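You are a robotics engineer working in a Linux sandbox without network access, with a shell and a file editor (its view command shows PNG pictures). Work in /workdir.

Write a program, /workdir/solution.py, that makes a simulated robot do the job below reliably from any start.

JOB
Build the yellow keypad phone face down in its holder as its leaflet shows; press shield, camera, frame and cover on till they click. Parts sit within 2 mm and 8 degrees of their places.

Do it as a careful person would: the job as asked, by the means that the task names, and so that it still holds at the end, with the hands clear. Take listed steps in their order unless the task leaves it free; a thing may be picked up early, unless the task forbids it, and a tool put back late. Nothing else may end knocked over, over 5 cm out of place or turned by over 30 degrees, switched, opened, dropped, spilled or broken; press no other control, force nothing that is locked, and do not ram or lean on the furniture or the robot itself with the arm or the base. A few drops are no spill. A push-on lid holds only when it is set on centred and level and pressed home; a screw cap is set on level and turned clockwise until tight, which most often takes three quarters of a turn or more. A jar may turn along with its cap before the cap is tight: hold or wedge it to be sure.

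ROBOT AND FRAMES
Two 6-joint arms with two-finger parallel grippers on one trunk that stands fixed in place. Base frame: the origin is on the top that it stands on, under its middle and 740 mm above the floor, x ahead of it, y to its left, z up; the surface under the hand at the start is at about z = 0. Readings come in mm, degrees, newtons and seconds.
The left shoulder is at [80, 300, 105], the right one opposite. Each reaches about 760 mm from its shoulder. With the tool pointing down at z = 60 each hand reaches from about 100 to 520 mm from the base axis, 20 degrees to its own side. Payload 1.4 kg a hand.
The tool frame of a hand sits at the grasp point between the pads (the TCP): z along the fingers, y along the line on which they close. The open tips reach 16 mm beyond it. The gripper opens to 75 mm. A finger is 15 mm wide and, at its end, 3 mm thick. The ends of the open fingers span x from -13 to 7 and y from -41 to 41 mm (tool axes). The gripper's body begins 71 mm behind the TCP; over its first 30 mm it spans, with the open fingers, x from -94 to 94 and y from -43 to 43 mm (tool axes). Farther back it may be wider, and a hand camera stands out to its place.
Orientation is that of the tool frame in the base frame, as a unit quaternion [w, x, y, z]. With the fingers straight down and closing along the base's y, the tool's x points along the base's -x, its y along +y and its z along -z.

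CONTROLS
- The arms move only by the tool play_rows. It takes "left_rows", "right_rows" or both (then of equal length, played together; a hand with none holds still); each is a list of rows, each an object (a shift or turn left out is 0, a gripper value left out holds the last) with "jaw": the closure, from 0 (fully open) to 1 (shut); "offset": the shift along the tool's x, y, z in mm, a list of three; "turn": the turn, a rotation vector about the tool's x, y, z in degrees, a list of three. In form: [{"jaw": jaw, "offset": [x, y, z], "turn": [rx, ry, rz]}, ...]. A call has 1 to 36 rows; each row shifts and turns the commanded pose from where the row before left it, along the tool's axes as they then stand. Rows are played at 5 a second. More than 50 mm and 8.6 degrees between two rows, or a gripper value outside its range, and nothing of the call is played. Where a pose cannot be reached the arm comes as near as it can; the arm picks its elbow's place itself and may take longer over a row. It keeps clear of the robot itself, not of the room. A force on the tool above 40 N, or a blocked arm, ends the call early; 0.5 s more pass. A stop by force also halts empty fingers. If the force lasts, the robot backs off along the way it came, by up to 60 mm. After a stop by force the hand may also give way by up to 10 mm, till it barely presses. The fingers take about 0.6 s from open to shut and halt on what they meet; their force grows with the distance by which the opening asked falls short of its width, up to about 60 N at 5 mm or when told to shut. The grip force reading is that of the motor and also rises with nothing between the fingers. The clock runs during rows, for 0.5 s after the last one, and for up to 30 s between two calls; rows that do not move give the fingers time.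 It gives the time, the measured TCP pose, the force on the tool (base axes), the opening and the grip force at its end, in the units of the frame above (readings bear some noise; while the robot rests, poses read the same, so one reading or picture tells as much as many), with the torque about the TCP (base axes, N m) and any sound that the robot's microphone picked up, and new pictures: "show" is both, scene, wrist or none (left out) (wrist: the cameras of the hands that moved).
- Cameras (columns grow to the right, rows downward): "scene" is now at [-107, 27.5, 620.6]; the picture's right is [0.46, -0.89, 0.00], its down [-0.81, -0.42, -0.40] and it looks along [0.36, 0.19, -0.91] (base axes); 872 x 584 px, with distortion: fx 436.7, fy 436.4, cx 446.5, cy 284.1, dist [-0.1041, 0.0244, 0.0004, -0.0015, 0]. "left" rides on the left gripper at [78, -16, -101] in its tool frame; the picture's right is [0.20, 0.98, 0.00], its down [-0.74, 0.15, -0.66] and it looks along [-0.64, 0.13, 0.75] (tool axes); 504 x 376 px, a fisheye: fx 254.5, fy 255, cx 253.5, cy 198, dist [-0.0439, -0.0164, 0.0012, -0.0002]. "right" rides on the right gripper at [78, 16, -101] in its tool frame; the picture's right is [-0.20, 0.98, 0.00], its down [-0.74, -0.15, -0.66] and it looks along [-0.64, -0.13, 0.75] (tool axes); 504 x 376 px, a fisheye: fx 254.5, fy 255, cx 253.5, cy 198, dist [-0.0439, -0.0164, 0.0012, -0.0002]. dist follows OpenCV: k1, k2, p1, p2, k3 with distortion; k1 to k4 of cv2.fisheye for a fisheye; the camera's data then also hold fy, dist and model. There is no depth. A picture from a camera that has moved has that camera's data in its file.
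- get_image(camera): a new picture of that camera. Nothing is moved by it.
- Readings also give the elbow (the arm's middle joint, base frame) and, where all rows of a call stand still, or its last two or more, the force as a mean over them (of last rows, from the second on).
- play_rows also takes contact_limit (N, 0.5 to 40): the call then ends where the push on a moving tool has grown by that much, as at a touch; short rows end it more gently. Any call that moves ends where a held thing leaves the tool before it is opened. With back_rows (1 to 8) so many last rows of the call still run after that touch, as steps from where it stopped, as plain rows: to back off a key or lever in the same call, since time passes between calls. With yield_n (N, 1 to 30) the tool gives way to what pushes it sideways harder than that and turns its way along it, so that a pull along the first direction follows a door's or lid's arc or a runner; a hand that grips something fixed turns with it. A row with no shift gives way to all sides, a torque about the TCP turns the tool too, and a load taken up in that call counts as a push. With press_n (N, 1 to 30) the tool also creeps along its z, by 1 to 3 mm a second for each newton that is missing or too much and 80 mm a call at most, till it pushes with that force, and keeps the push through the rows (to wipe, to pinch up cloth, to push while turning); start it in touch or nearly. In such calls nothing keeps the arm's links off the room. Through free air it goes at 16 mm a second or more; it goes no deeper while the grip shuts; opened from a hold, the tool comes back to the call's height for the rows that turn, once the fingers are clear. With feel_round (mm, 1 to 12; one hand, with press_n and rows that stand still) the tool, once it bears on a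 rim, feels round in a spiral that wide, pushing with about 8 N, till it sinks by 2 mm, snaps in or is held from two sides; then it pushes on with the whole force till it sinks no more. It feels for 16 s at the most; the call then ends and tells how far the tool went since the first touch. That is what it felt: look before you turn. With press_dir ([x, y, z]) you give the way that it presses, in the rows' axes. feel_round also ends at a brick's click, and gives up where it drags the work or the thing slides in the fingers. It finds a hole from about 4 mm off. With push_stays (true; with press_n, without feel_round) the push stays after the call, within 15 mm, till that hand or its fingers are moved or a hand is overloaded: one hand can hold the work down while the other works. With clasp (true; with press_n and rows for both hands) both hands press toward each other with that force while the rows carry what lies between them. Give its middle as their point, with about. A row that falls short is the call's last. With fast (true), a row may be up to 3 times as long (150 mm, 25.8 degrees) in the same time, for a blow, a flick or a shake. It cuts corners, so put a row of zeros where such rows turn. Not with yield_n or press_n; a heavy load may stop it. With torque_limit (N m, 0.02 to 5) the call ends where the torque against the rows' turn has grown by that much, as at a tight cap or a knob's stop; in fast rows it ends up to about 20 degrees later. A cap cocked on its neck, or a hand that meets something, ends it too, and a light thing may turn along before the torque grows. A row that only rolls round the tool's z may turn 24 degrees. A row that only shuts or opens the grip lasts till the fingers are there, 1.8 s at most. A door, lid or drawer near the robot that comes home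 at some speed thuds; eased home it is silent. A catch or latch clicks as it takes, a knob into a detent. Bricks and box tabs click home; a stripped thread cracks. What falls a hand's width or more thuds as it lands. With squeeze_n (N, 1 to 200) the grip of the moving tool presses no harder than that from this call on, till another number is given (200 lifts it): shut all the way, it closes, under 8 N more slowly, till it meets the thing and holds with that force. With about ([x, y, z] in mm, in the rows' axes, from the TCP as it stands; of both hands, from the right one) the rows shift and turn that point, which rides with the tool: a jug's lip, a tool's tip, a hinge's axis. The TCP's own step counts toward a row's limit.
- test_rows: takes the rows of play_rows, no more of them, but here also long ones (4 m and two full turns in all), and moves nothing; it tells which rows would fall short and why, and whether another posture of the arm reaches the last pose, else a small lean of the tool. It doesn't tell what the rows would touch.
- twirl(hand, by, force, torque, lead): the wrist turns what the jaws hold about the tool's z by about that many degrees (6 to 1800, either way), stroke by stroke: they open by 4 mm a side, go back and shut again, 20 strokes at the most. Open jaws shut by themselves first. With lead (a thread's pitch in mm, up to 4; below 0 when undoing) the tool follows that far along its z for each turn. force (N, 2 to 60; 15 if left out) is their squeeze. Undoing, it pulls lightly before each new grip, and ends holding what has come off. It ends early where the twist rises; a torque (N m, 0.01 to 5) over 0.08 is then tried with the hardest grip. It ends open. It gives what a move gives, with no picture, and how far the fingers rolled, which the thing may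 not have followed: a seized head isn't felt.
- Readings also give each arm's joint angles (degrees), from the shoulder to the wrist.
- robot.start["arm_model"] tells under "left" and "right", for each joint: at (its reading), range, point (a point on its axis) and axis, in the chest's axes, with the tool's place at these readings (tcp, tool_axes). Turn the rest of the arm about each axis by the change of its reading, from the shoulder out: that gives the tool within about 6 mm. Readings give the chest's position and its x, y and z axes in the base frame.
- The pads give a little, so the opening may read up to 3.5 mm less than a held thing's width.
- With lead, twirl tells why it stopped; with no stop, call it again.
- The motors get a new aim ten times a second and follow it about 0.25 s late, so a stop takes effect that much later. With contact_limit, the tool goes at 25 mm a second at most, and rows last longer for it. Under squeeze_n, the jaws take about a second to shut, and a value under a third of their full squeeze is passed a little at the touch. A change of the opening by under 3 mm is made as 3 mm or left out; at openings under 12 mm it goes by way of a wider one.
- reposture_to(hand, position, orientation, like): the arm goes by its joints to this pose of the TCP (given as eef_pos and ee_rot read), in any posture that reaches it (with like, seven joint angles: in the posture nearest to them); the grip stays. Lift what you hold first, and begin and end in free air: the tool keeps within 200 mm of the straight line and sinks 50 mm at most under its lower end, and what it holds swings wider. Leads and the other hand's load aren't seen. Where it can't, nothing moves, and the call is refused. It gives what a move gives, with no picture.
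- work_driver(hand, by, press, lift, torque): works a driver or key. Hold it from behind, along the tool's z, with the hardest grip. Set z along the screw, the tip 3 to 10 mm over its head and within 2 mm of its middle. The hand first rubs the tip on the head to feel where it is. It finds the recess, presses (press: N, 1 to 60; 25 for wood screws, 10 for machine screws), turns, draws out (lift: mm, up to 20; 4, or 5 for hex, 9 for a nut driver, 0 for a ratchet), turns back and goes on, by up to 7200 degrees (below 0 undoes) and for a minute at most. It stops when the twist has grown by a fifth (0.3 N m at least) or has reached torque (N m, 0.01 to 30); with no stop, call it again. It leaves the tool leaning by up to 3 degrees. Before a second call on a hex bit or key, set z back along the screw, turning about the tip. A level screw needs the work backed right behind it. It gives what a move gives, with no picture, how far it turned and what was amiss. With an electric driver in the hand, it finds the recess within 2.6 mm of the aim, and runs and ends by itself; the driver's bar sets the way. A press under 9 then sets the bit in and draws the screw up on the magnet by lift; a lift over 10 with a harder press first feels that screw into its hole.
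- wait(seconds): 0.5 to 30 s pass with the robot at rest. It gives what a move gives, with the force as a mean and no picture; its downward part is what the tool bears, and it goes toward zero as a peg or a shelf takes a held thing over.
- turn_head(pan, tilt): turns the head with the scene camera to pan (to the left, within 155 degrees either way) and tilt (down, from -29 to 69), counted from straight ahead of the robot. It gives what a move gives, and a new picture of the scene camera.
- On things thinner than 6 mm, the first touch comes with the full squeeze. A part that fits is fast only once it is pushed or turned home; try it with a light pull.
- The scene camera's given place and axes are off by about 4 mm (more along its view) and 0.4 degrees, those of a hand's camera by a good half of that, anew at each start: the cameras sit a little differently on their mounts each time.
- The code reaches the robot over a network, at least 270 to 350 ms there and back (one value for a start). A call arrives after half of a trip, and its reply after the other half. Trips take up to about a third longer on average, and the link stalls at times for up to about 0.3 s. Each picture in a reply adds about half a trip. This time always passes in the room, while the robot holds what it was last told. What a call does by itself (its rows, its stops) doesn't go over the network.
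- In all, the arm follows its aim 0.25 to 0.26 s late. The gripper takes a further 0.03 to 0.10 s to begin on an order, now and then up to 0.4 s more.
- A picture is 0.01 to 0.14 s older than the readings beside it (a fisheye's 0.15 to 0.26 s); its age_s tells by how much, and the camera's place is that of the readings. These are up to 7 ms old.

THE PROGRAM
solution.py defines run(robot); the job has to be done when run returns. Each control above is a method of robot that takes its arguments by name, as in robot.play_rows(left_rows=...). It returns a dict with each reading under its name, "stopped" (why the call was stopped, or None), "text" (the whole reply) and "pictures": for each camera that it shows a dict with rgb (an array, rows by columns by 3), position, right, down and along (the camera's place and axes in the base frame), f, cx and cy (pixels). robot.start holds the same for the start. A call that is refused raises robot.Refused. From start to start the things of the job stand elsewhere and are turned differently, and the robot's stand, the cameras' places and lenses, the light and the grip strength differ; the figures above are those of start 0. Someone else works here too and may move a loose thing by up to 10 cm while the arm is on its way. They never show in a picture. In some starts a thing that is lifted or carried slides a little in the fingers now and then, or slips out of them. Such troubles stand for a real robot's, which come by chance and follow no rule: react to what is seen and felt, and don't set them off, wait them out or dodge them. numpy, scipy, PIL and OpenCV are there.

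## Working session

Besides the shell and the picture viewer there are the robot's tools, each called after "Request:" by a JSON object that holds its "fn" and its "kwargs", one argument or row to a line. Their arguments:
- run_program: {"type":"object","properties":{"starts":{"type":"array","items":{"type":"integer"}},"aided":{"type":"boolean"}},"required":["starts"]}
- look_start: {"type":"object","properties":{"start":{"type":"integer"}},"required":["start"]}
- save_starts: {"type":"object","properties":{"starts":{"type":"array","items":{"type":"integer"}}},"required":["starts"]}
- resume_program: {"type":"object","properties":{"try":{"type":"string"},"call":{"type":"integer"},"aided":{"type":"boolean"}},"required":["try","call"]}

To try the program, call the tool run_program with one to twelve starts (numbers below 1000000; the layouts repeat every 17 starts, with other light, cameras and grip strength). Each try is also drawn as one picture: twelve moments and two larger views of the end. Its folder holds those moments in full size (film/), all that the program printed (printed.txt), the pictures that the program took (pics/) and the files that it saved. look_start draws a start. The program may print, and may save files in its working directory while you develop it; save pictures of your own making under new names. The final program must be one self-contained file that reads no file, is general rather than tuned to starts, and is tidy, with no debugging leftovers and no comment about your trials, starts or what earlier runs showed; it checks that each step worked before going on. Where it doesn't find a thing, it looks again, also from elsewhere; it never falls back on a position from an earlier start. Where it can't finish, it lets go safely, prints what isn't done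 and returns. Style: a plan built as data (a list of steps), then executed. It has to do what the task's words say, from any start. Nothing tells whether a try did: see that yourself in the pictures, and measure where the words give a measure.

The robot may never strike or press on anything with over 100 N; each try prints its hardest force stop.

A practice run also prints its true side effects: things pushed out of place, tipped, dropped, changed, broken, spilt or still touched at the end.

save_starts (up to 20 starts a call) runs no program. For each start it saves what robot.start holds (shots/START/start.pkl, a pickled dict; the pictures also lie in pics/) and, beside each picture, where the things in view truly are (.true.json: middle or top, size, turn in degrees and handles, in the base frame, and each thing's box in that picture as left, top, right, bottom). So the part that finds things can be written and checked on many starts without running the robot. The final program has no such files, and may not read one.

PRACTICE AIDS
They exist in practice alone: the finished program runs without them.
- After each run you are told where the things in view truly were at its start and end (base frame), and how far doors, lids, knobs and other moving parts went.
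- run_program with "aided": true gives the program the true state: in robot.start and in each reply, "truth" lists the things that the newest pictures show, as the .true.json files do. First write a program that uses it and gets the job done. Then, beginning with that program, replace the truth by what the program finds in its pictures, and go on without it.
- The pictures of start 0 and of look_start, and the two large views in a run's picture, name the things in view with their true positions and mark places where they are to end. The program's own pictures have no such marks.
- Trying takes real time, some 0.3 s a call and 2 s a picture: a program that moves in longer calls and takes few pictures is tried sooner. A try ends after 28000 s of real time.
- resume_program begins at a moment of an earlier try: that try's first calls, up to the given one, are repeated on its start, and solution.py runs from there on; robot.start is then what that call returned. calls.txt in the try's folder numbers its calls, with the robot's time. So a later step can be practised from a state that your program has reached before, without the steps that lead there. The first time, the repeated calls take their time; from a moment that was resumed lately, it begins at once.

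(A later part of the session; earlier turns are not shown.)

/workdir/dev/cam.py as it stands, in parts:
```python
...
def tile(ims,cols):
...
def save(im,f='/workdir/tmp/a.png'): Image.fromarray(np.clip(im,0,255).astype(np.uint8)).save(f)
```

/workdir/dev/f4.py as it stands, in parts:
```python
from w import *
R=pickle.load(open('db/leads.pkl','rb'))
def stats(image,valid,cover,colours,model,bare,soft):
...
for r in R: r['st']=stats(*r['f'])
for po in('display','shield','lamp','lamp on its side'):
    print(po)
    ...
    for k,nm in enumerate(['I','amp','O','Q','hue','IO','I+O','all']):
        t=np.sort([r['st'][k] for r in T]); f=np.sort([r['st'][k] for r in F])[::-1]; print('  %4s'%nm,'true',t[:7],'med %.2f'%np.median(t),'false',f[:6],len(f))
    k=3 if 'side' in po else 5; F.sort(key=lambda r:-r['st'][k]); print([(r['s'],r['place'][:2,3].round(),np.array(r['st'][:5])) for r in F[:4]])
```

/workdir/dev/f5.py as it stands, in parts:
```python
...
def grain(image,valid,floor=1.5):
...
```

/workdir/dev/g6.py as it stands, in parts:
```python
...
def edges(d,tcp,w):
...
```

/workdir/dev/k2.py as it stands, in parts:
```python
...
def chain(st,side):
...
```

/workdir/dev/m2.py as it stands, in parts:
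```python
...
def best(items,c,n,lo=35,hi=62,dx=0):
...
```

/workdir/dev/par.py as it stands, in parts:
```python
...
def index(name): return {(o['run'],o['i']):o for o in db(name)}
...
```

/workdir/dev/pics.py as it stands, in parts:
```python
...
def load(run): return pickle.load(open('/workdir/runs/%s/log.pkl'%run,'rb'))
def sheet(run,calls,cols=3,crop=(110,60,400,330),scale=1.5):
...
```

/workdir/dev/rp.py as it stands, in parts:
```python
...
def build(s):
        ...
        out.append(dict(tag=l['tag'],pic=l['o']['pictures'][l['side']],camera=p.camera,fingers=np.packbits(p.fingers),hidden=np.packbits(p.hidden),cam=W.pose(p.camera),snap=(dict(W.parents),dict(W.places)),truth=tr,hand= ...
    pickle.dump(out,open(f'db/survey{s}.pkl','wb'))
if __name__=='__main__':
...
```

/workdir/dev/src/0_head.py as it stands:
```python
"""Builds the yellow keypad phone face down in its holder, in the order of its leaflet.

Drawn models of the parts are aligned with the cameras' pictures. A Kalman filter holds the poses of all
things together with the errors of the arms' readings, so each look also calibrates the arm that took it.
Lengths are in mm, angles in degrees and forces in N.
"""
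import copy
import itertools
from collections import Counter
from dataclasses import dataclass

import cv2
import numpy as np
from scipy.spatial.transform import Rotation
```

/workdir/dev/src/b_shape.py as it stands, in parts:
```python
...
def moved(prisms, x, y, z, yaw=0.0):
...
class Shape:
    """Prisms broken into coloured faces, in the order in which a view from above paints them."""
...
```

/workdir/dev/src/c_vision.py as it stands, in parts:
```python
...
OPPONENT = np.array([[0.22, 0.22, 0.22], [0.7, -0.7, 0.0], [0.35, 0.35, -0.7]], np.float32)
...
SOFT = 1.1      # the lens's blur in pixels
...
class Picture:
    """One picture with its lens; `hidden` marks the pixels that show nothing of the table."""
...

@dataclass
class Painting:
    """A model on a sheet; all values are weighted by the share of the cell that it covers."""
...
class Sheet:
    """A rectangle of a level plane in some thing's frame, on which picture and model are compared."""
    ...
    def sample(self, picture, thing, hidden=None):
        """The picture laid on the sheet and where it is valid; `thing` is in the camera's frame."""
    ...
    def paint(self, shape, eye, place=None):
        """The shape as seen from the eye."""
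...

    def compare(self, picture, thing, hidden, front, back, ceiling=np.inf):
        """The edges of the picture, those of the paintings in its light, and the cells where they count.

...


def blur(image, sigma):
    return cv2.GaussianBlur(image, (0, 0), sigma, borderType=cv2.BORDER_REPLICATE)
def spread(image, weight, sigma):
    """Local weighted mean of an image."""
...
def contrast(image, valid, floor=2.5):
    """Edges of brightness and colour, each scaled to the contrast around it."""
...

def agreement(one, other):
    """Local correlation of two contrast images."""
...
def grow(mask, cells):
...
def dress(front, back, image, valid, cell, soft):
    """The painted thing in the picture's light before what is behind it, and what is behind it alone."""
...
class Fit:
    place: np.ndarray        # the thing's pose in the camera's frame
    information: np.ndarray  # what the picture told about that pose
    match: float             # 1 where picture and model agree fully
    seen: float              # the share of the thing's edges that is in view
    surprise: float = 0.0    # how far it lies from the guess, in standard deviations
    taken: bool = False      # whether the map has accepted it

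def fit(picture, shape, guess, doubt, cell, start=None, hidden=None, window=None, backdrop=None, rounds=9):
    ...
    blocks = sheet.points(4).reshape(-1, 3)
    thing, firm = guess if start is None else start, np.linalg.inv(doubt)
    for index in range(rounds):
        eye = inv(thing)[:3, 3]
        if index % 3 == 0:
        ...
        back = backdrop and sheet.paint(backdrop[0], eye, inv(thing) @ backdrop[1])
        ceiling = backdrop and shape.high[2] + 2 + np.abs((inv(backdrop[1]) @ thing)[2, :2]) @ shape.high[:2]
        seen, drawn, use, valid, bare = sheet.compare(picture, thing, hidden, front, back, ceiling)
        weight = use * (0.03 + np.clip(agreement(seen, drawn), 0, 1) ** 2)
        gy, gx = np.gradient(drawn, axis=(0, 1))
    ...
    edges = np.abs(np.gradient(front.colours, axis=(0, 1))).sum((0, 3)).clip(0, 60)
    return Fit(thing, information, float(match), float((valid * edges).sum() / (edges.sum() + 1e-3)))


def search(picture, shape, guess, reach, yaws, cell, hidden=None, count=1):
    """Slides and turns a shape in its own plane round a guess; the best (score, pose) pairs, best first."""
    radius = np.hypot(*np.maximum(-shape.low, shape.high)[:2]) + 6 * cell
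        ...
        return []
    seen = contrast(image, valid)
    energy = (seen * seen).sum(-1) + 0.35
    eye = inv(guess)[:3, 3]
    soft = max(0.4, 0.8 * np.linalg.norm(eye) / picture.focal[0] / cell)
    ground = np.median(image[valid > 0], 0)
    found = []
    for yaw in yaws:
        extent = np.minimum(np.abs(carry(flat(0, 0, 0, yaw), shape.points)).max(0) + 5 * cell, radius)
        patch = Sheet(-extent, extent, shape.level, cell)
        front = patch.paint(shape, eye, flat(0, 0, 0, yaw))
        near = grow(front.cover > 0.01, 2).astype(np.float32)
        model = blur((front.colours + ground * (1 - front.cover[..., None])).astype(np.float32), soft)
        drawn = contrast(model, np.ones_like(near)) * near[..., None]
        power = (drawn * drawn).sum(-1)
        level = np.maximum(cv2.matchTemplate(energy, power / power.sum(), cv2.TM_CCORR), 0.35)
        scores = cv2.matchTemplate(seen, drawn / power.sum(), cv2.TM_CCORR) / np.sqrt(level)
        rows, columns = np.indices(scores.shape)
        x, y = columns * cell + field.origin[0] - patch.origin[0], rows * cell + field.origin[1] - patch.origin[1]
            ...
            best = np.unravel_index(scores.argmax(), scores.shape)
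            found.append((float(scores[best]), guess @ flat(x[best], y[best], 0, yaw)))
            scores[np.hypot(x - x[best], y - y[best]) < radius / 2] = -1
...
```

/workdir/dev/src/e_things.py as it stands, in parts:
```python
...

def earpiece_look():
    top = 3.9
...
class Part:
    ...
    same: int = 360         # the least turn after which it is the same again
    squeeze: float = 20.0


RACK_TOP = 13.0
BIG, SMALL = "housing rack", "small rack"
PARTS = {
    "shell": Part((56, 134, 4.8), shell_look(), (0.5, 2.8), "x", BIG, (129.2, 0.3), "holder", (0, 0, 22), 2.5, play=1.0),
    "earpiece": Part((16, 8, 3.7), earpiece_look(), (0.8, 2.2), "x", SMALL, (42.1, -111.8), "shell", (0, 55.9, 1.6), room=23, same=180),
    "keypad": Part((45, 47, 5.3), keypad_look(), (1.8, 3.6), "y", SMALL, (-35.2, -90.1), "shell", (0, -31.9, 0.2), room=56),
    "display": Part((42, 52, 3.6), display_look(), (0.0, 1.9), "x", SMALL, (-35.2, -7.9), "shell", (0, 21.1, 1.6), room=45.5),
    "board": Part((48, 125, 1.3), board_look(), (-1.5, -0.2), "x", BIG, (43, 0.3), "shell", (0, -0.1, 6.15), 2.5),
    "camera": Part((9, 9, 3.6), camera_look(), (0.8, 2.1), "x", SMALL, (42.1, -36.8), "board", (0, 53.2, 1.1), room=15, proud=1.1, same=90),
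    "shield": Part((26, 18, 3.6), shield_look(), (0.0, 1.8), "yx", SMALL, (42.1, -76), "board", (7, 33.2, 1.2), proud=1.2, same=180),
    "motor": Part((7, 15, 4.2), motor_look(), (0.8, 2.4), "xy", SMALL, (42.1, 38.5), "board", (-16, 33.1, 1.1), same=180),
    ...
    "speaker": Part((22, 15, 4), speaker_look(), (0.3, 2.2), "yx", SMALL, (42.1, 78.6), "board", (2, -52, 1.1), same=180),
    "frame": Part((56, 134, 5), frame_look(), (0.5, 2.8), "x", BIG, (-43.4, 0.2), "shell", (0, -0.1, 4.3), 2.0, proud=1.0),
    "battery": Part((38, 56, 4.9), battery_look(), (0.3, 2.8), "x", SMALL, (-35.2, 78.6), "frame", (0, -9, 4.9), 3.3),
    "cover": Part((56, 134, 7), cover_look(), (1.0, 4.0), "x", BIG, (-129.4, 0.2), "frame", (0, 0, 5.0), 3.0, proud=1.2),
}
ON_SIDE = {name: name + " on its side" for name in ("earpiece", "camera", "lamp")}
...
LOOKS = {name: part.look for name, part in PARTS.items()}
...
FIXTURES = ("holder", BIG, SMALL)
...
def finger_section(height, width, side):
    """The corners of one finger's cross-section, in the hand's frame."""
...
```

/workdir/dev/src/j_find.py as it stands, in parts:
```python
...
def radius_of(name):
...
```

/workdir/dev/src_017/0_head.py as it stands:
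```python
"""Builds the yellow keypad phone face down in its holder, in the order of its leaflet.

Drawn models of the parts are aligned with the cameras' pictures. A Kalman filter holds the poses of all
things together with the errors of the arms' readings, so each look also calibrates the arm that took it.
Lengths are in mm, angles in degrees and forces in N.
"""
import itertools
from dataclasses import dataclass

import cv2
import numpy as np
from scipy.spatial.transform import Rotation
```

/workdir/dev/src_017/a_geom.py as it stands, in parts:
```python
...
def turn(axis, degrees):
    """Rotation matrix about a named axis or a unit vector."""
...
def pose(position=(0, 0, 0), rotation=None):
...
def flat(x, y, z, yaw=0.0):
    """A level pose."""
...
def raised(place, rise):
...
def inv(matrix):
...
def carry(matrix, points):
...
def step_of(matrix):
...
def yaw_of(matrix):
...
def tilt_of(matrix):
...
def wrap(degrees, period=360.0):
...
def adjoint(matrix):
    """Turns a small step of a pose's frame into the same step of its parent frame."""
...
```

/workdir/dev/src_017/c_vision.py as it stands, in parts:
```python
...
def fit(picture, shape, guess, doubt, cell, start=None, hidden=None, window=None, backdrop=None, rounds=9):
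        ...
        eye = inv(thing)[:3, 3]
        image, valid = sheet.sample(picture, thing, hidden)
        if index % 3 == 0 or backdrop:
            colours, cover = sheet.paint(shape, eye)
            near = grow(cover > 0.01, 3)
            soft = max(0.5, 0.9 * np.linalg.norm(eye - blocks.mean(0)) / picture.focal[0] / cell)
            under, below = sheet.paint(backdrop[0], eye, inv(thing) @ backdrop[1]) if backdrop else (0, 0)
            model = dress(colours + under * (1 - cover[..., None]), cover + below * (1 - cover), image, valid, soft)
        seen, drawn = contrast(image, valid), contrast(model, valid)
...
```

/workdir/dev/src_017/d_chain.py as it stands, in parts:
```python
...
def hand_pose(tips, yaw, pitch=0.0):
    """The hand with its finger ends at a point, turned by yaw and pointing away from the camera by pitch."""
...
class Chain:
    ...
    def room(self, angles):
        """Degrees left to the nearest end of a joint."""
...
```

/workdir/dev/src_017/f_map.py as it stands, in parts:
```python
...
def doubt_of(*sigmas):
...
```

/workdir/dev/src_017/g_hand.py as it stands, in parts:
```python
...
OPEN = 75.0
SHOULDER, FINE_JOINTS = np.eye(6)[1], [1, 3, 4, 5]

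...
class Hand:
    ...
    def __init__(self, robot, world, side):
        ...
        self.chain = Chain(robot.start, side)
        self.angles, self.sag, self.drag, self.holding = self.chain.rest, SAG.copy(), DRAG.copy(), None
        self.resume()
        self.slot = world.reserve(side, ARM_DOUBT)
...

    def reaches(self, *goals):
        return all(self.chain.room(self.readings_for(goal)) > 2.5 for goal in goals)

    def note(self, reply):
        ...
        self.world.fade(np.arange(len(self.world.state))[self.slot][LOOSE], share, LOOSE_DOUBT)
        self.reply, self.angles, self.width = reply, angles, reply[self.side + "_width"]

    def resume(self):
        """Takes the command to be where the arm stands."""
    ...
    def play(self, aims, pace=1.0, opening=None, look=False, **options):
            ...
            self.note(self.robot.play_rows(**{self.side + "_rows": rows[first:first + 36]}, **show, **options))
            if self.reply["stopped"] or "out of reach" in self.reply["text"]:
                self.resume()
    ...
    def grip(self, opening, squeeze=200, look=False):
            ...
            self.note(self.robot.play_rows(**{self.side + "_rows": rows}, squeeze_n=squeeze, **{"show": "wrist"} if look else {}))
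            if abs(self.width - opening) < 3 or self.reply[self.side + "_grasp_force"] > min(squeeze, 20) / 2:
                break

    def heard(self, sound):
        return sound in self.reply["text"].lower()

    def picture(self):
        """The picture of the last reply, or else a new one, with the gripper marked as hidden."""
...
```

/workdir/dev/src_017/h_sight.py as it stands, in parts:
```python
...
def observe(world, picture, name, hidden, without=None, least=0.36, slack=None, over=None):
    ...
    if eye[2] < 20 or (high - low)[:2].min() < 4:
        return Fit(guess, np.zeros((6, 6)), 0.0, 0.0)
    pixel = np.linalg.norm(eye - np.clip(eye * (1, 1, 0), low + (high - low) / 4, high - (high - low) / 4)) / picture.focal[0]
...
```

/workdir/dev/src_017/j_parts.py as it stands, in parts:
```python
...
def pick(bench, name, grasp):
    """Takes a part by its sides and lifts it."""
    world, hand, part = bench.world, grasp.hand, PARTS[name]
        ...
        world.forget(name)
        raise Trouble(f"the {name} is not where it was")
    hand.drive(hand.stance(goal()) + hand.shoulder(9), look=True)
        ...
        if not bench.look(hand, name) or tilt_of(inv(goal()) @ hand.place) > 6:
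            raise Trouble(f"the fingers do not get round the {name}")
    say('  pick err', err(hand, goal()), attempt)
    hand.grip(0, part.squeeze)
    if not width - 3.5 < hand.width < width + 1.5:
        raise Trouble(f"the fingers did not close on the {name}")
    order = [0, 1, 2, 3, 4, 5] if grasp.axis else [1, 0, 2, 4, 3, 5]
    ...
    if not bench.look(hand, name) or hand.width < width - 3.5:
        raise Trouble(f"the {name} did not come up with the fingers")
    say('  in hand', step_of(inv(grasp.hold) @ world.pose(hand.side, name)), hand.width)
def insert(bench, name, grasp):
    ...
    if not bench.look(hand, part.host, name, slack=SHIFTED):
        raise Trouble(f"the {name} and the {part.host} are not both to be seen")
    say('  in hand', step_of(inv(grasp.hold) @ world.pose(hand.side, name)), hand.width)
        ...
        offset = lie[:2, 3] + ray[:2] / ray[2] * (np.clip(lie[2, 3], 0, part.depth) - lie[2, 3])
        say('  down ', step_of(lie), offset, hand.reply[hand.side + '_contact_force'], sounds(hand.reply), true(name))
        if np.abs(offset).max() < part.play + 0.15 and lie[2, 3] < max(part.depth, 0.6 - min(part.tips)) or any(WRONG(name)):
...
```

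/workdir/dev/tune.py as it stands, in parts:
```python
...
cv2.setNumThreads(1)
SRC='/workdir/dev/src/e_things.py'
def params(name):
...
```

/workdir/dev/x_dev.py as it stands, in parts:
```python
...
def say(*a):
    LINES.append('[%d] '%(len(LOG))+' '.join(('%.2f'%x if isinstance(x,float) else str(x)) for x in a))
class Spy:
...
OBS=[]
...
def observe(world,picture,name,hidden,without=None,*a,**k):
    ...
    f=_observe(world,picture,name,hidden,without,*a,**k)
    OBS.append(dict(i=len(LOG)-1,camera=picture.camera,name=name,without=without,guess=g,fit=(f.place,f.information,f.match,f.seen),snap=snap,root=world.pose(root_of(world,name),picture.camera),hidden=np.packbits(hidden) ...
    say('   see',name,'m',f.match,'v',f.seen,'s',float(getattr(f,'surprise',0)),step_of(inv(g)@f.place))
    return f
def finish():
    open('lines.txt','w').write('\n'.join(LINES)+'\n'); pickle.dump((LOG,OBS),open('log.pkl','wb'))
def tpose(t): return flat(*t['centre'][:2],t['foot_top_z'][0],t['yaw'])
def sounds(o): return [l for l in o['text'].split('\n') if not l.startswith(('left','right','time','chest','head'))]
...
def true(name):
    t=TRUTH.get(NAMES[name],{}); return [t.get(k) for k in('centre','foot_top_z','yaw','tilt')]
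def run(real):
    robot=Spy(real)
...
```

```bash
cd /workdir/dev; cp -r src src_018; python - <<'E'
s=open('src/c_vision.py').read()
a=s.index('    def compare(self'); b=s.index('def blur(')
s=s[:a].rstrip()+'\n\n\n'+s[b:]
s=s.replace('''def agreement(one, other):''','''def grain(image, valid, floor=1.5):
    """The way the edges run, whatever their sign: a vector at twice their angle, 1 long where they are clear."""
    gy, gx = np.gradient(spread(image @ OPPONENT.T, valid, 0.6), axis=(0, 1))
    xx, yy, xy = (gx * gx).sum(-1), (gy * gy).sum(-1), (gx * gy).sum(-1)
    return np.dstack([xx - yy, 2 * xy]) * (~grow(valid < 0.5, 1) / (xx + yy + floor * floor))[..., None]


def outline_grain(cover):
    """The grain of a painting's outline, weighted by its sharpness, and the way that it faces in quarter turns."""
    gy, gx = np.gradient(blur(cover, 0.7))
    return np.dstack([gx * gx - gy * gy, 2 * gx * gy]), np.round(np.arctan2(gy, gx) / np.pi * 2) % 4


def agreement(one, other):''')
a=s.index('@dataclass\nclass Fit:')
s=s[:a]+'''def likeness(front, image, valid, soft):
    """How surely an image shows this very painting, by its inner pattern and its outline; 1 at best."""
    whole = (front.cover > 0.99).astype(np.float32)
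    inside, painted = whole * valid * (blur(front.cover, soft) >= 0.8), spread(front.colours, whole, soft)
    seen, drawn = ((spread(colours, inside, 0.6) - spread(colours, inside, 3.0)) * inside[..., None]
                   for colours in (image @ OPPONENT.T, painted @ OPPONENT.T))
    light = (image.sum(-1) * inside).sum() / ((painted.sum(-1) * inside).sum() + 1e-3)
    shared, power = (seen * drawn).sum(), (drawn * drawn).sum()
    pattern = shared / np.sqrt((seen * seen).sum() * power + 1e-3) * np.clip(2 * shared / (power * light + 1e-3), 0, 1)
    outline, facing = outline_grain(front.cover)
    support, weight = (grain(image, valid) * outline).sum(-1), np.linalg.norm(outline, axis=-1) * ~grow(valid < 0.5, 1)
    sides = [support[facing == way].sum() / weight[facing == way].sum() for way in range(4)
             if weight[facing == way].sum() > 0.04 * weight.sum()]
    return float(2 * pattern + support.sum() / (weight.sum() + 1e-6) + min(sides, default=0)) / 4


'''+s[a:]
s=s.replace('''    place: np.ndarray        # the thing's pose in the camera's frame
    information: np.ndarray  # what the picture told about that pose
    match: float             # 1 where picture and model agree fully
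    seen: float              # the share of the thing's edges that is in view
''','''    place: np.ndarray        # the thing's pose in the camera's frame
    information: np.ndarray  # what the picture told about that pose
    match: float = 0.0       # 1 where picture and model agree fully
    seen: float = 0.0        # the share of the thing's edges that is in view
    likeness: float = 0.0    # how surely it is this thing and no other
''')
s=s.replace('''    thing, firm = guess if start is None else start, np.linalg.inv(doubt)
''','''    thing, firm = guess if start is None else start, np.linalg.inv(doubt)
    soft = max(0.5, SOFT * np.linalg.norm(carry(thing, blocks.mean(0))) / picture.focal[0] / cell)
''')
s=s.replace('''        ceiling = backdrop and shape.high[2] + 2 + np.abs((inv(backdrop[1]) @ thing)[2, :2]) @ shape.high[:2]
        seen, drawn, use, valid, bare = sheet.compare(picture, thing, hidden, front, back, ceiling)
''','''        image, valid = sheet.sample(picture, thing, hidden)
        if back:
            ceiling = shape.high[2] + 2 + np.abs((inv(backdrop[1]) @ thing)[2, :2]) @ shape.high[:2]
            valid *= ~grow(back.heights > ceiling, 1)
        model, bare = dress(front, back, image, valid, cell, soft)
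        seen, drawn, use = contrast(image, valid), contrast(model, valid), grow(front.cover > 0.01, 3) * ~grow(valid < 0.5, 1)
''')
s=s.replace('''    return Fit(thing, information, float(match), float((valid * edges).sum() / (edges.sum() + 1e-3)))''','''    share = (valid * edges).sum() / (edges.sum() + 1e-3)
    return Fit(thing, information, float(match), float(share), likeness(front, image, valid, soft) * min(1.0, share / 0.6))''')
s=s.replace('''    seen = contrast(image, valid)
    energy = (seen * seen).sum(-1) + 0.35
    eye = inv(guess)[:3, 3]
    soft = max(0.4, 0.8 * np.linalg.norm(eye) / picture.focal[0] / cell)
    ground = np.median(image[valid > 0], 0)
''','''    seen, edges = contrast(image, valid), grain(image, valid)
    energy = (seen * seen).sum(-1) + 0.35
    eye = inv(guess)[:3, 3]
    soft = max(0.4, SOFT * np.linalg.norm(eye) / picture.focal[0] / cell)
''')
s=s.replace('''        near = grow(front.cover > 0.01, 2).astype(np.float32)
        model = blur((front.colours + ground * (1 - front.cover[..., None])).astype(np.float32), soft)
        drawn = contrast(model, np.ones_like(near)) * near[..., None]
        power = (drawn * drawn).sum(-1)
        level = np.maximum(cv2.matchTemplate(energy, power / power.sum(), cv2.TM_CCORR), 0.35)
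        scores = cv2.matchTemplate(seen, drawn / power.sum(), cv2.TM_CCORR) / np.sqrt(level)
''','''        inside, outline = (front.cover > 0.99).astype(np.float32), outline_grain(front.cover)[0]
        drawn = contrast(spread(front.colours, inside, soft), inside)
        power = (drawn * drawn).sum(-1) + 1e-6
        level = np.maximum(cv2.matchTemplate(energy, power / power.sum(), cv2.TM_CCORR), 0.35)
        scores = 0.55 * cv2.matchTemplate(seen, drawn / power.sum(), cv2.TM_CCORR) / np.sqrt(level)
        scores += 0.45 * cv2.matchTemplate(edges, outline / (np.linalg.norm(outline, axis=-1).sum() + 1e-6), cv2.TM_CCORR)
''')
open('src/c_vision.py','w').write(s)
s=open('src/h_sight.py').read()
s=s.replace("return Fit(guess, np.zeros((6, 6)), 0.0, 0.0)","return Fit(guess, np.zeros((6, 6)))")
open('src/h_sight.py','w').write(s)
E
cat > f6.py <<'E'
from rp import *
R=pickle.load(open('db/leads.pkl','rb'))
for r in R:
    image,valid,cover,colours,model,bare,soft=r['f']; r['l']=likeness(Painting(colours,cover,None,None),image,valid,soft)
for po in('display','shield','lamp','lamp on its side'):
    T=[r for r in R if r['posture']==po and r['ok'] and r['match']>.66]
    F=[r for r in R if r['posture']==po and not r['ok'] and not(r['truth'] and np.linalg.norm(r['place'][:2,3]-r['truth']['centre'][:2])<radius_of(r['n'])*1.5+8) and (r['truth'] or r['match']<.8 or 'side' in po)]
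    t=np.sort([r['l'] for r in T]); f=np.sort([r['l'] for r in F])[::-1]; print(po,'true',t[:7],'med %.2f'%np.median(t),'false',f[:8],len(f))
# fixtures in the scene picture, with all parts drawn in their slots
for s in S8:
    E=pickle.load(open(f'db/survey{s}.pkl','rb')); e=E[0]; p=Picture(unslim(e['pic']),'scene'); W=Map(); W.put('scene',None,p.read,doubt_of(4,4,5,.4,.4,.4)); out=[]
    for f in FIXTURES:
        W.put(f,None,flat(340,0,0,-90),doubt_of(10,10,.2,.05,.05,4))
        for n,part in PARTS.items():
            if part.rack==f: W.put(n,f,flat(*part.slot,RACK_TOP),doubt_of(.4,.4,.1,.2,.2,.7))
        t0=time.time(); r=search(p,Shape(assemble(W,f)),W.pose(f,'scene'),420,np.arange(-40,41,4),3.0,count=2); t=W.pose('scene')@r[0][1]
        W.put(f,None,flat(*t[:2,3],0,yaw_of(t)),doubt_of(10,10,.2,.05,.05,3)); o=observe(W,p,f,p.hidden)
        out.append('%.2f/%.2f m%.2f l%.2f d%.0f %.1fs'%(r[0][0],r[1][0],o.match,o.likeness,np.linalg.norm((W.pose(f)-E[-1]['snap'][1][f])[:2,3]),time.time()-t0))
    print(s,' | '.join(out))
E
python f6.py
```

```text
display true [0.53 0.55 0.56 0.57 0.6  0.6  0.62] med 0.70 false [0.37 0.33 0.2  0.12 0.1  0.07 0.05 0.05] 19
shield true [0.43 0.48 0.52 0.52 0.6  0.66 0.72] med 0.87 false [0.29 0.26 0.26 0.21 0.16 0.14 0.14 0.12] 129
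lamp true [0.57 0.6  0.62 0.65 0.65 0.66 0.67] med 0.75 false [0.78 0.32 0.3  0.25 0.23 0.19 0.18 0.13] 78
lamp on its side true [0.72] med 0.72 false [0.55 0.45 0.43 0.43 0.42 0.42 0.42 0.41] 222
0 0.64/0.41 m0.83 l0.74 d1 0.6s | 0.49/0.27 m0.58 l0.64 d1 0.9s | 0.69/0.28 m0.68 l0.82 d1 0.7s
1 0.61/0.39 m0.81 l0.61 d5 0.7s | 0.69/0.27 m0.81 l0.82 d5 1.0s | 0.65/0.31 m0.66 l0.77 d5 0.8s
2 0.58/0.47 m0.80 l0.67 d6 0.6s | 0.45/0.28 m0.54 l0.61 d6 0.9s | 0.69/0.27 m0.72 l0.77 d3 0.7s
3 0.59/0.41 m0.81 l0.72 d5 0.7s | 0.74/0.29 m0.84 l0.87 d4 1.0s | 0.63/0.27 m0.72 l0.80 d7 0.8s
4 0.66/0.41 m0.83 l0.68 d4 0.7s | 0.68/0.33 m0.82 l0.84 d3 1.0s | 0.64/0.29 m0.68 l0.68 d3 0.8s
5 0.60/0.38 m0.81 l0.69 d5 0.7s | 0.71/0.25 m0.84 l0.82 d5 1.0s | 0.67/0.25 m0.73 l0.82 d4 0.8s
6 0.61/0.43 m0.80 l0.67 d3 0.7s | 0.68/0.28 m0.81 l0.85 d1 0.9s | 0.62/0.28 m0.70 l0.75 d2 0.8s
8 0.62/0.37 m0.83 l0.73 d5 0.7s | 0.71/0.32 m0.79 l0.78 d2 1.1s | 0.60/0.25 m0.72 l0.76 d3 0.8s
10 0.60/0.42 m0.82 l0.71 d8 0.7s | 0.31/0.30 m0.14 l0.06 d624 1.0s | 0.64/0.27 m0.69 l0.82 d7 0.8s
12 0.61/0.40 m0.79 l0.70 d4 0.7s | 0.68/0.29 m0.78 l0.78 d3 1.1s | 0.65/0.26 m0.72 l0.80 d1 0.8s
13 0.61/0.44 m0.81 l0.73 d6 0.7s | 0.48/0.29 m0.52 l0.58 d5 0.9s | 0.71/0.29 m0.70 l0.82 d5 0.8s
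14 0.60/0.36 m0.80 l0.70 d8 0.7s | 0.68/0.27 m0.83 l0.81 d6 1.1s | 0.65/0.26 m0.73 l0.80 d6 0.8s
```

```bash
cd /workdir/dev; python - <<'E'
from rp import *
ims=[]
for s in (10,13):
    E=[e for e in pickle.load(open(f'db/survey{s}.pkl','rb')) if e['tag']=='scene']; print(len(E)); ims.append(unslim(E[0]['pic'])['rgb'])
L,_=pickle.load(open('../runs/017_start0/log.pkl','rb'))
ims.append(unslim([l for l in L if l[0]=='turn_head'][0][2]['pictures']['scene'])['rgb'])
L,_=pickle.load(open('../runs/017_start12/log.pkl','rb'))
ims.append(unslim([l for l in L if l[0]=='turn_head'][-1][2]['pictures']['scene'])['rgb'])
save(tile(ims,2))
E
```

```text
2
2
```

View /workdir/tmp/a.png

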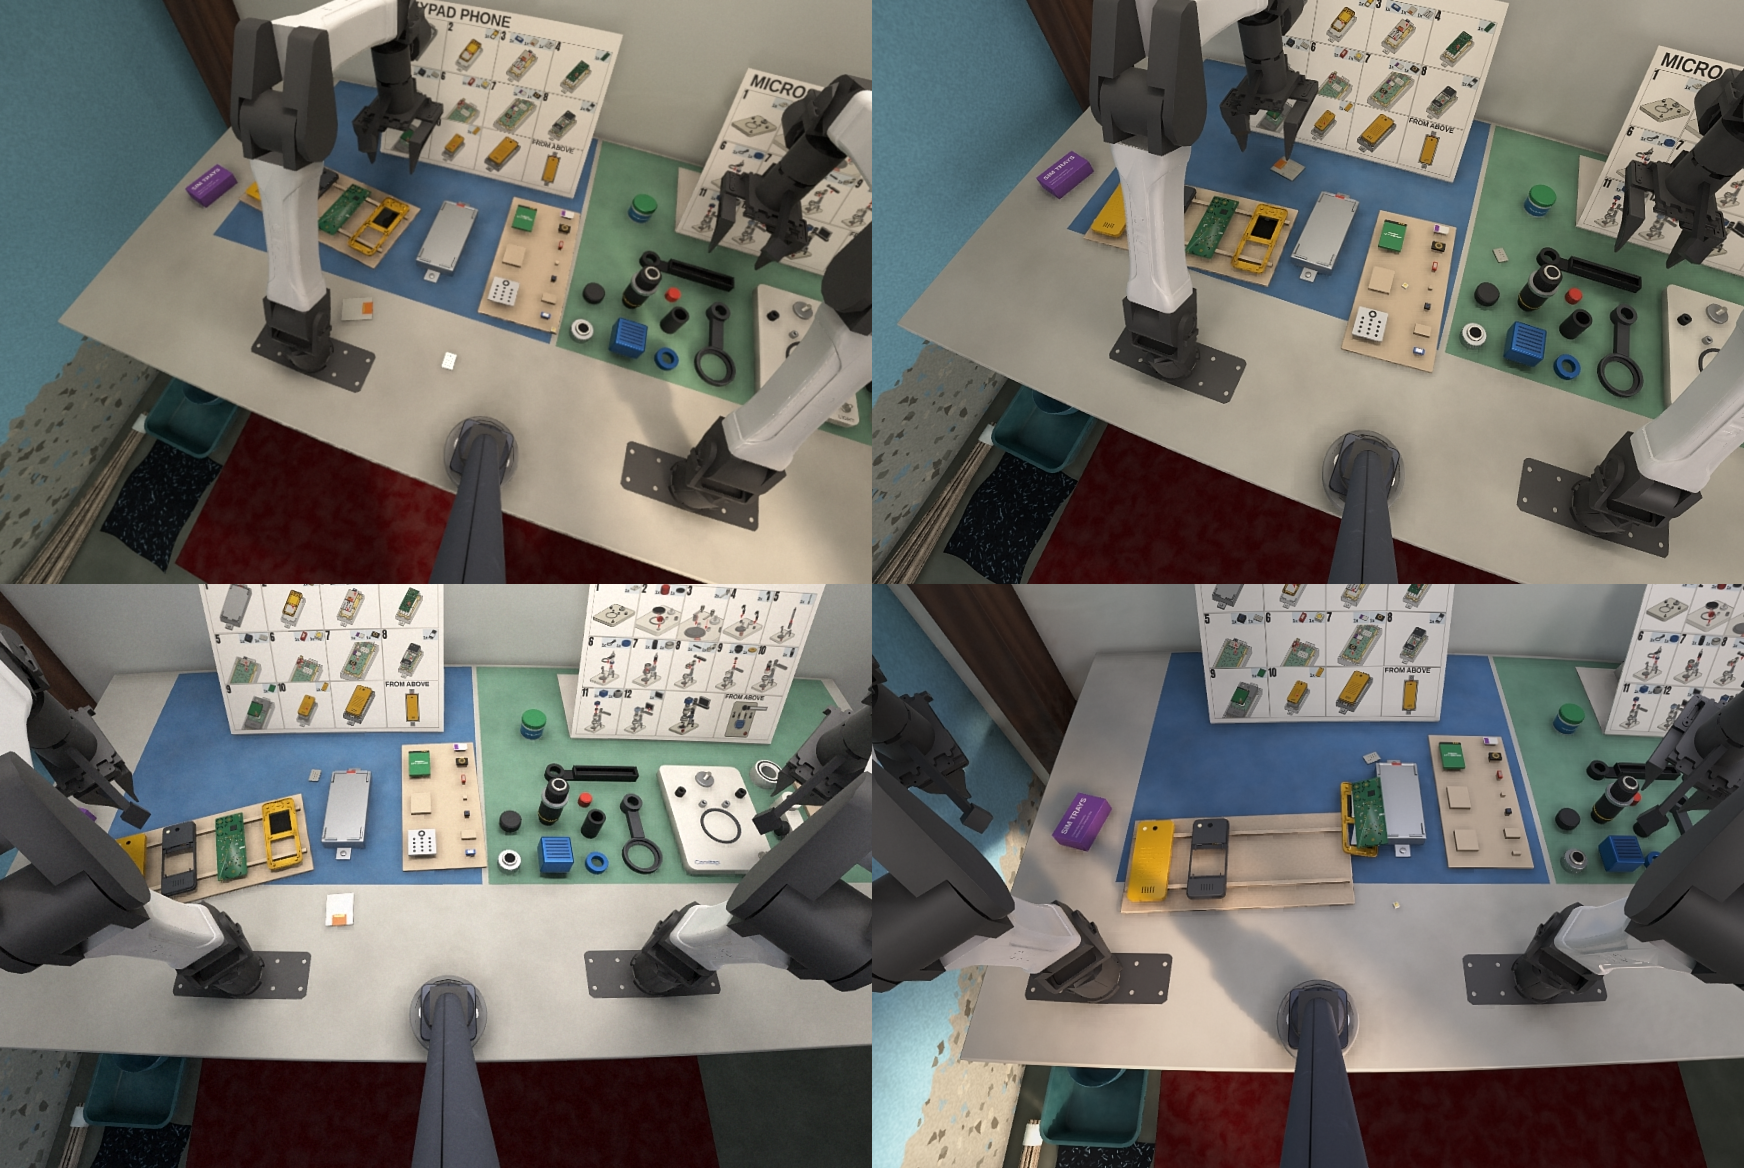

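```bash
cd /workdir/dev; python - <<'E'
import pickle,collections,re
T=pickle.load(open('db/truth.pkl','rb')); print(T[0]['keypad phone leaflet'],T[3]['keypad phone leaflet'],T[0]['zoom lens'])
o=pickle.load(open('../runs/018_start0/self.pkl','rb')); c=collections.Counter(re.sub(r'[-\d.]+','#',t)[:330] for _,_,t in o)
for k,v in c.most_common(5): print(v,k)
import glob
c=collections.Counter()
for f in glob.glob('../runs/01[4-7]*/log.pkl'):
    L=pickle.load(open(f,'rb'))[0]
    for n,k,o in L[1:]:
        for l in o['text'].split('\n'):
            if not l.startswith(('left','right','time','chest','head')): c[re.sub(r'[-\d.]+','#',l)[:220]]+=1
for k,v in c.most_common(20): print(v,k)
E
```

```text
Traceback (most recent call last):
  File "<stdin>", line 2, in <module>
KeyError: 'keypad phone leaflet'
```

```bash
cd /workdir/dev; python - <<'E'
import pickle,collections,re
T=pickle.load(open('db/truth.pkl','rb')); print([(s,T[s]['keypad phone leaflet']) for s in T if 'keypad phone leaflet' in T[s]][:2]); print([(s,T[s]['zoom lens']) for s in T if 'zoom lens' in T[s]][:1])
o=pickle.load(open('../runs/018_start0/self.pkl','rb')); c=collections.Counter(re.sub(r'[-\d.]+','#',t)[:330] for _,_,t in o)
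for k,v in c.most_common(5): print(v,k)
import glob
c=collections.Counter()
for f in glob.glob('../runs/01[4-7]*/log.pkl'):
    L=pickle.load(open(f,'rb'))[0]
    for n,k,o in L[1:]:
        for l in o['text'].split('\n'):
            if not l.startswith(('left','right','time','chest','head')): c[re.sub(r'[-\d.]+','#',l)[:220]]+=1
for k,v in c.most_common(20): print(v,k)
E
```

```text
[(1, {'name': 'keypad phone leaflet', 'centre': [608.0, 95.0, 133.0], 'size': [420.0, 193.0, 265.0], 'yaw': -88.0, 'tilt': 0, 'foot_top_z': [0.0, 265.0]}), (2, {'name': 'keypad phone leaflet', 'centre': [634.0, 200.0, 133.0], 'size': [420.0, 193.0, 265.0], 'yaw': -90.0, 'tilt': 0, 'foot_top_z': [0.0, 265.0]})]
[(0, {'name': 'zoom lens', 'centre': [330.0, -172.0, 48.0], 'size': [44.0, 44.0, 95.0], 'yaw': -90.0, 'tilt': 0, 'foot_top_z': [0.0, 95.0]})]
231 every row is in reach
28 left hand would fall short: row # (row #: the arm would meet the robot's body; short by # mm and # degrees; no clear posture reaches the last pose from here; it does with the tool turned by [#, #, #] degrees about the base axes)
19 left hand would fall short: row # (row #: the arm would meet the robot's body; short by # mm and # degrees; no clear posture reaches the last pose from here)
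18 left hand would fall short: row #, # (row #: the arm would meet the robot's body; short by # mm and # degrees; no clear posture reaches the last pose from here; it does with the tool turned by [#, #, #] degrees about the base axes)
18 left hand would fall short: row #, # (row #: the arm would meet the robot's body; short by # mm and # degrees; no clear posture reaches the last pose from here)
25 stops so far: #, the hardest at # N
19 heard: snap
2 stopped in row # (left hand): the held thing left the tool; the commanded pose is now the measured one
2 stopped in row # (right hand): the held thing left the tool; the commanded pose is now the measured one
1 stopped in row # (right hand): the force on the tool passed its limit at # N (the readings are from after the stop); the commanded pose is now the measured one
1 the left tool went since the first touch: [#, #, #]
1 the right tool went since the first touch: [#, #, #]
```

```bash
cd /workdir/dev; python - <<'E'
s=open('src/c_vision.py').read()
s=s.replace('''def search(picture, shape, guess, reach, yaws, cell, hidden=None, count=1):
    """Slides and turns a shape in its own plane round a guess; the best (score, pose) pairs, best first."""''','''def search(picture, shape, guess, reach, yaws, cell, hidden=None, count=1, lean=np.eye(4)):
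    """Slides and turns a shape, leaning as given, in the plane of a guess; the best (score, pose) pairs, best first."""''')
s=s.replace('''        extent = np.minimum(np.abs(carry(flat(0, 0, 0, yaw), shape.points)).max(0) + 5 * cell, radius)
        patch = Sheet(-extent, extent, shape.level, cell)
        front = patch.paint(shape, eye, flat(0, 0, 0, yaw))
''','''        posture = flat(0, 0, 0, yaw) @ lean
        extent = np.minimum(np.abs(carry(posture, shape.points)).max(0) + 5 * cell, radius)
        patch = Sheet(-extent, extent, shape.level, cell)
        front = patch.paint(shape, eye, posture)
''')
s=s.replace("guess @ flat(x[best], y[best], 0, yaw)))","guess @ pose((x[best], y[best], 0)) @ posture))")
open('src/c_vision.py','w').write(s)

s=open('src/g_hand.py').read()
s=s.replace('''SHOULDER, FINE_JOINTS = np.eye(6)[1], [1, 3, 4, 5]''','''SHOULDER, ROLL, FINE_JOINTS = np.eye(6)[1], np.eye(6)[5], [1, 3, 4, 5]''')
s=s.replace('''        self.angles, self.sag, self.drag, self.holding = self.chain.rest, SAG.copy(), DRAG.copy(), None
''','''        self.angles, self.sag, self.drag = self.chain.rest, SAG.copy(), DRAG.copy()
        self.foot, self.holding, self.clicks = self.chain.points[0, :2], None, 0
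''')
s=s.replace('''    def reaches(self, *goals):
        return all(self.chain.room(self.readings_for(goal)) > 2.5 for goal in goals)
''','''    def reaches(self, goal):
        return self.chain.room(self.readings_for(goal)) > 2.5

    def permits(self, goal):
        """Whether the robot lets the hand come down to this pose without meeting itself."""
        angles = self.readings_for(goal)
        rows = copy.copy(self).rows([self.over(angles, max(0.0, 110 - goal[2, 3])), angles], pace=4)
        return "every row is in reach" in self.robot.test_rows(**{self.side + "_rows": rows})["text"]

    def bearing(self, point):
        return np.degrees(np.arctan2(point[1] - self.foot[1], point[0] - self.foot[0]))

    def distance(self, point):
        return np.linalg.norm(point[:2] - self.foot)
''')
s=s.replace('''        self.reply, self.angles, self.width = reply, angles, reply[self.side + "_width"]
''','''        self.reply, self.angles, self.width = reply, angles, reply[self.side + "_width"]
        self.clicks += "snap" in reply.get("text", "")
''')
s=s.replace('''            if self.reply["stopped"] or "out of reach" in self.reply["text"]:''','''            if self.reply["stopped"] or any(words in self.reply["text"] for words in ("out of reach", "short", "would meet")):''')
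s=s.replace('''    def heard(self, sound):
        return sound in self.reply["text"].lower()

''','')
open('src/g_hand.py','w').write(s)

s=open('src/e_things.py').read()
s=s.replace('''    squeeze: float = 20.0
''','''    squeeze: float = 20.0
    spots: tuple = ()       # where to press it home
''')
s=s.replace("room=15, proud=1.1, same=90)","room=15, proud=1.1, same=90,\n                   spots=((0, 0, 3.9),))")
s=s.replace("proud=1.2, same=180)","proud=1.2, same=180,\n                   spots=((0, 0, 3.6),))")
s=s.replace("2.0, proud=1.0)","2.0, proud=1.0,\n                  spots=((0, 26, 8.9), (0, -44, 8.9)))")
s=s.replace("3.0, proud=1.2)","3.0, proud=1.2,\n                  spots=((0, 0, 7), (0, 40, 7), (0, -40, 7)))")
open('src/e_things.py','w').write(s)
E
cat >> src/h_sight.py <<'E'


def fixture_at(world, place, margin):
    """The holder or rack that a pose lies on or close by, or None."""
    gaps = {name: (np.abs((inv(world.pose(name)) @ place)[:2, 3]) - LOOKS[name][0][0].max(0)).max() for name in FIXTURES}
    name = min(gaps, key=gaps.get)
    return name if gaps[name] < margin else None


def radius_of(name):
    return np.hypot(*PARTS[name].size[:2]) / 2


def underside(name, inset=0.0):
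    """A grid of points over a part's underside."""
    x, y = np.meshgrid(*(np.linspace(inset - size / 2, size / 2 - inset, 2 + int(size / 2)) for size in PARTS[name].size[:2]))
    return np.c_[x.ravel(), y.ravel(), np.zeros(x.size)]


class Relief:
    """How high the things on the map stand over the table, each a millimetre wider than it is."""
    CORNER, CELL = np.array([0.0, -750.0]), 0.5

    def __init__(self, world, without=None):
        self.heights = np.zeros((3000, 1400), np.float32)
        places = {name: world.pose(name) for name in LOOKS if name in world.places and without not in stack_of(world, name)}
        tops = [carry(places[name], np.c_[outline, np.full(len(outline), high)]) for name in places for outline, _, high, _ in LOOKS[name]]
        for top in sorted(tops, key=lambda top: top[:, 2].max()):
            corners = np.round((top[:, :2] - self.CORNER) / self.CELL * 16).astype(np.int32)
            cv2.fillPoly(self.heights, [corners], float(top[:, 2].max()), shift=4)
        self.heights = cv2.dilate(self.heights, cv2.getStructuringElement(cv2.MORPH_ELLIPSE, (5, 5)))

    def gaps(self, place, points):
        """How high some points of a frame lie over the relief."""
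        points = carry(place, points)
        x, y = np.clip(np.round((points[:, :2] - self.CORNER) / self.CELL), 0, np.array(self.heights.shape[::-1]) - 1).astype(int).T
        return points[:, 2] - self.heights[y, x]
E
cat > src/i_bench.py <<'E'
# ---------------------------------------------------------------- moving and looking

CLEAR = 56.0            # height at which the finger ends travel over the work
HIGH = 115.0            # height at which they clear everything else on the table
SLID = doubt_of(1.5, 0.02, 1.0, 0.05, 3, 0.05)      # in the hand's frame
SHIFTED = doubt_of(1.5, 1.5, 1.0, 3, 3, 3)


class Bench:
    """The two hands and the map, with the moves and looks that all steps share."""

    def __init__(self, robot):
        self.robot, self.world = robot, Map()
        self.hands = [Hand(robot, self.world, side) for side in ("left", "right")]
        self.active = None

    def park(self, hand):
        way = 1 if hand.side == "left" else -1
        up = hand.over(hand.angles, max(0.0, HIGH - hand.place[2, 3]))
        hand.drive(hand.stance(hand_pose((240, 485 * way, 150), 45 * way, 25)), [up])
        if self.active is hand:
            self.active = None

    def make_way(self, hand):
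        if self.active not in (None, hand):
            self.park(self.active)

    def cramped(self, place):
        """Whether the gripper's body is close to the foot of an arm with the hand in this pose."""
        return place[2, 3] < 100 and min(hand.distance(carry(place, (0, 0, 100))) for hand in self.hands) < 200

    def reaches(self, hand, goal):
        if not hand.reaches(goal):
            return False
        if self.cramped(goal):
            self.make_way(hand)
            return hand.permits(goal)
        return True

    def travel(self, hand, goal, rise, **options):
        """Up, across and down to some height over a pose, with the other hand out of the way."""
        self.make_way(hand)
        self.active, here, there = hand, hand.place, hand.stance(goal)
        cruise = HIGH if self.cramped(here) or self.cramped(goal) else np.clip(max(here[2, 3], goal[2, 3]), CLEAR, HIGH)
        stops = [hand.over(hand.angles, max(0.0, cruise - here[2, 3])), hand.over(there, max(rise, cruise - goal[2, 3]))]
        near = np.linalg.norm((goal - here)[:2, 3]) < 45 and here[2, 3] > goal[2, 3] + rise - 14 and not self.cramped(goal)
        hand.drive(hand.over(there, rise), [] if near else stops, look=True, **options)

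    def hover(self, point, height):
        """Points the nearer hand at a point from some height over it, as steeply as it can. Returns that hand."""
        for hand in sorted(self.hands, key=lambda hand: hand.distance(point) - 60 * (hand is self.active)):
            for pitch in (0, 5, 10, -10, 15, 20, -20, 25, 30, 35, 40):
                goal = hand_pose(point, hand.bearing(point), pitch) @ pose((0, 0, height / np.cos(np.radians(pitch))))
                if self.reaches(hand, goal):
                    self.travel(hand, goal, 0, opening=OPEN)
                    return hand
        raise Trouble("no hand gets over that place")

    def circle(self, hand):
        """Rolls the wrist to either side, and yields before and after each turn: the camera has then moved."""
        middle = hand.angles
        yield
        for side in (1, -1):
            angles = middle + 40 * side * ROLL
            if self.reaches(hand, hand.true_pose(angles)[0]):
                hand.drive(angles, look=True)
                yield

    def view(self, hand):
        """A picture of the hand's camera, whose place is corrected by the fixtures that it shows."""
        picture = hand.picture()
        picture.hidden |= grow(picture.fingers, 2)
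        for name in FIXTURES:
            observe(self.world, picture, name, None)
        picture.place = self.world.pose(picture.camera)
        return picture

    def sight(self, hand, names, slack=None):
        """Looks with a hand's camera at things and at what they lie on. Returns the fit of each."""
        world, picture = self.world, hand.picture()
        hidden = grow(picture.fingers, 2).astype(np.uint8)
        if hand.holding:
            hidden |= cover_of(world, picture, hand.holding)
        lying = [name for name in names if name != hand.holding]
        stack = stack_of(world, lying[0]) if lying else [None]
        for lower, upper in zip(stack, stack[1:]):
            observe(world, picture, lower, hidden, without=upper if len(lying) == 1 and stack[0] == "holder" else None)
        fits = {name: observe(world, picture, name, hidden, slack=slack) for name in lying}
        if hand.holding in names:
            turned = adjoint(world.pose(hand.side, hand.holding))
            fits[hand.holding] = observe(world, picture, hand.holding, grow(picture.fingers, 1).astype(np.uint8),
                                         slack=turned @ SLID @ turned.T, over=stack[0])
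        return fits

    def look(self, hand, *names, slack=None):
        """Tells whether all these things are seen where they should be, unless they are out of view."""
        fits = self.sight(hand, names, slack).values()
        return all(found.taken or found.seen < 0.15 for found in fits) and any(found.taken for found in fits)

    def fingertip(self, name, spot, hands=None):
        """The hand that best reaches a spot on a thing with its shut fingers, and its pose in the thing's frame."""
        point = carry(self.world.pose(name), spot)
        options = itertools.product(hands or self.hands, range(0, 31, 5))
        for hand, pitch in sorted(options, key=lambda option: option[1] + 4 * (option[0] is not self.active)):
            goal = hand_pose(point, hand.bearing(point), pitch) @ pose((6.4 if pitch else 1, 0, 0))
            if self.reaches(hand, goal):
                return hand, inv(self.world.pose(name)) @ goal
        raise Trouble(f"no hand reaches the {name}")

    def touch(self, hand, name, stand):
        """Sets the shut fingers gently on a thing, with the hand in this pose of the thing's frame."""
        def goal():
            return self.world.pose(name) @ stand

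        self.travel(hand, goal(), 24, opening=0, squeeze_n=10)
        if not self.look(hand, name):
            raise Trouble(f"the {name} is not to be seen")
        hand.drive(hand.stance(goal()) + hand.shoulder(6), look=True)
        for _ in range(3):
            self.look(hand, name)
            if hand.trim(goal(), 0.8, 10):
                break
        hand.sink(hand.place[2, 3] - goal()[2, 3] + 1, look=True)
        self.look(hand, name)
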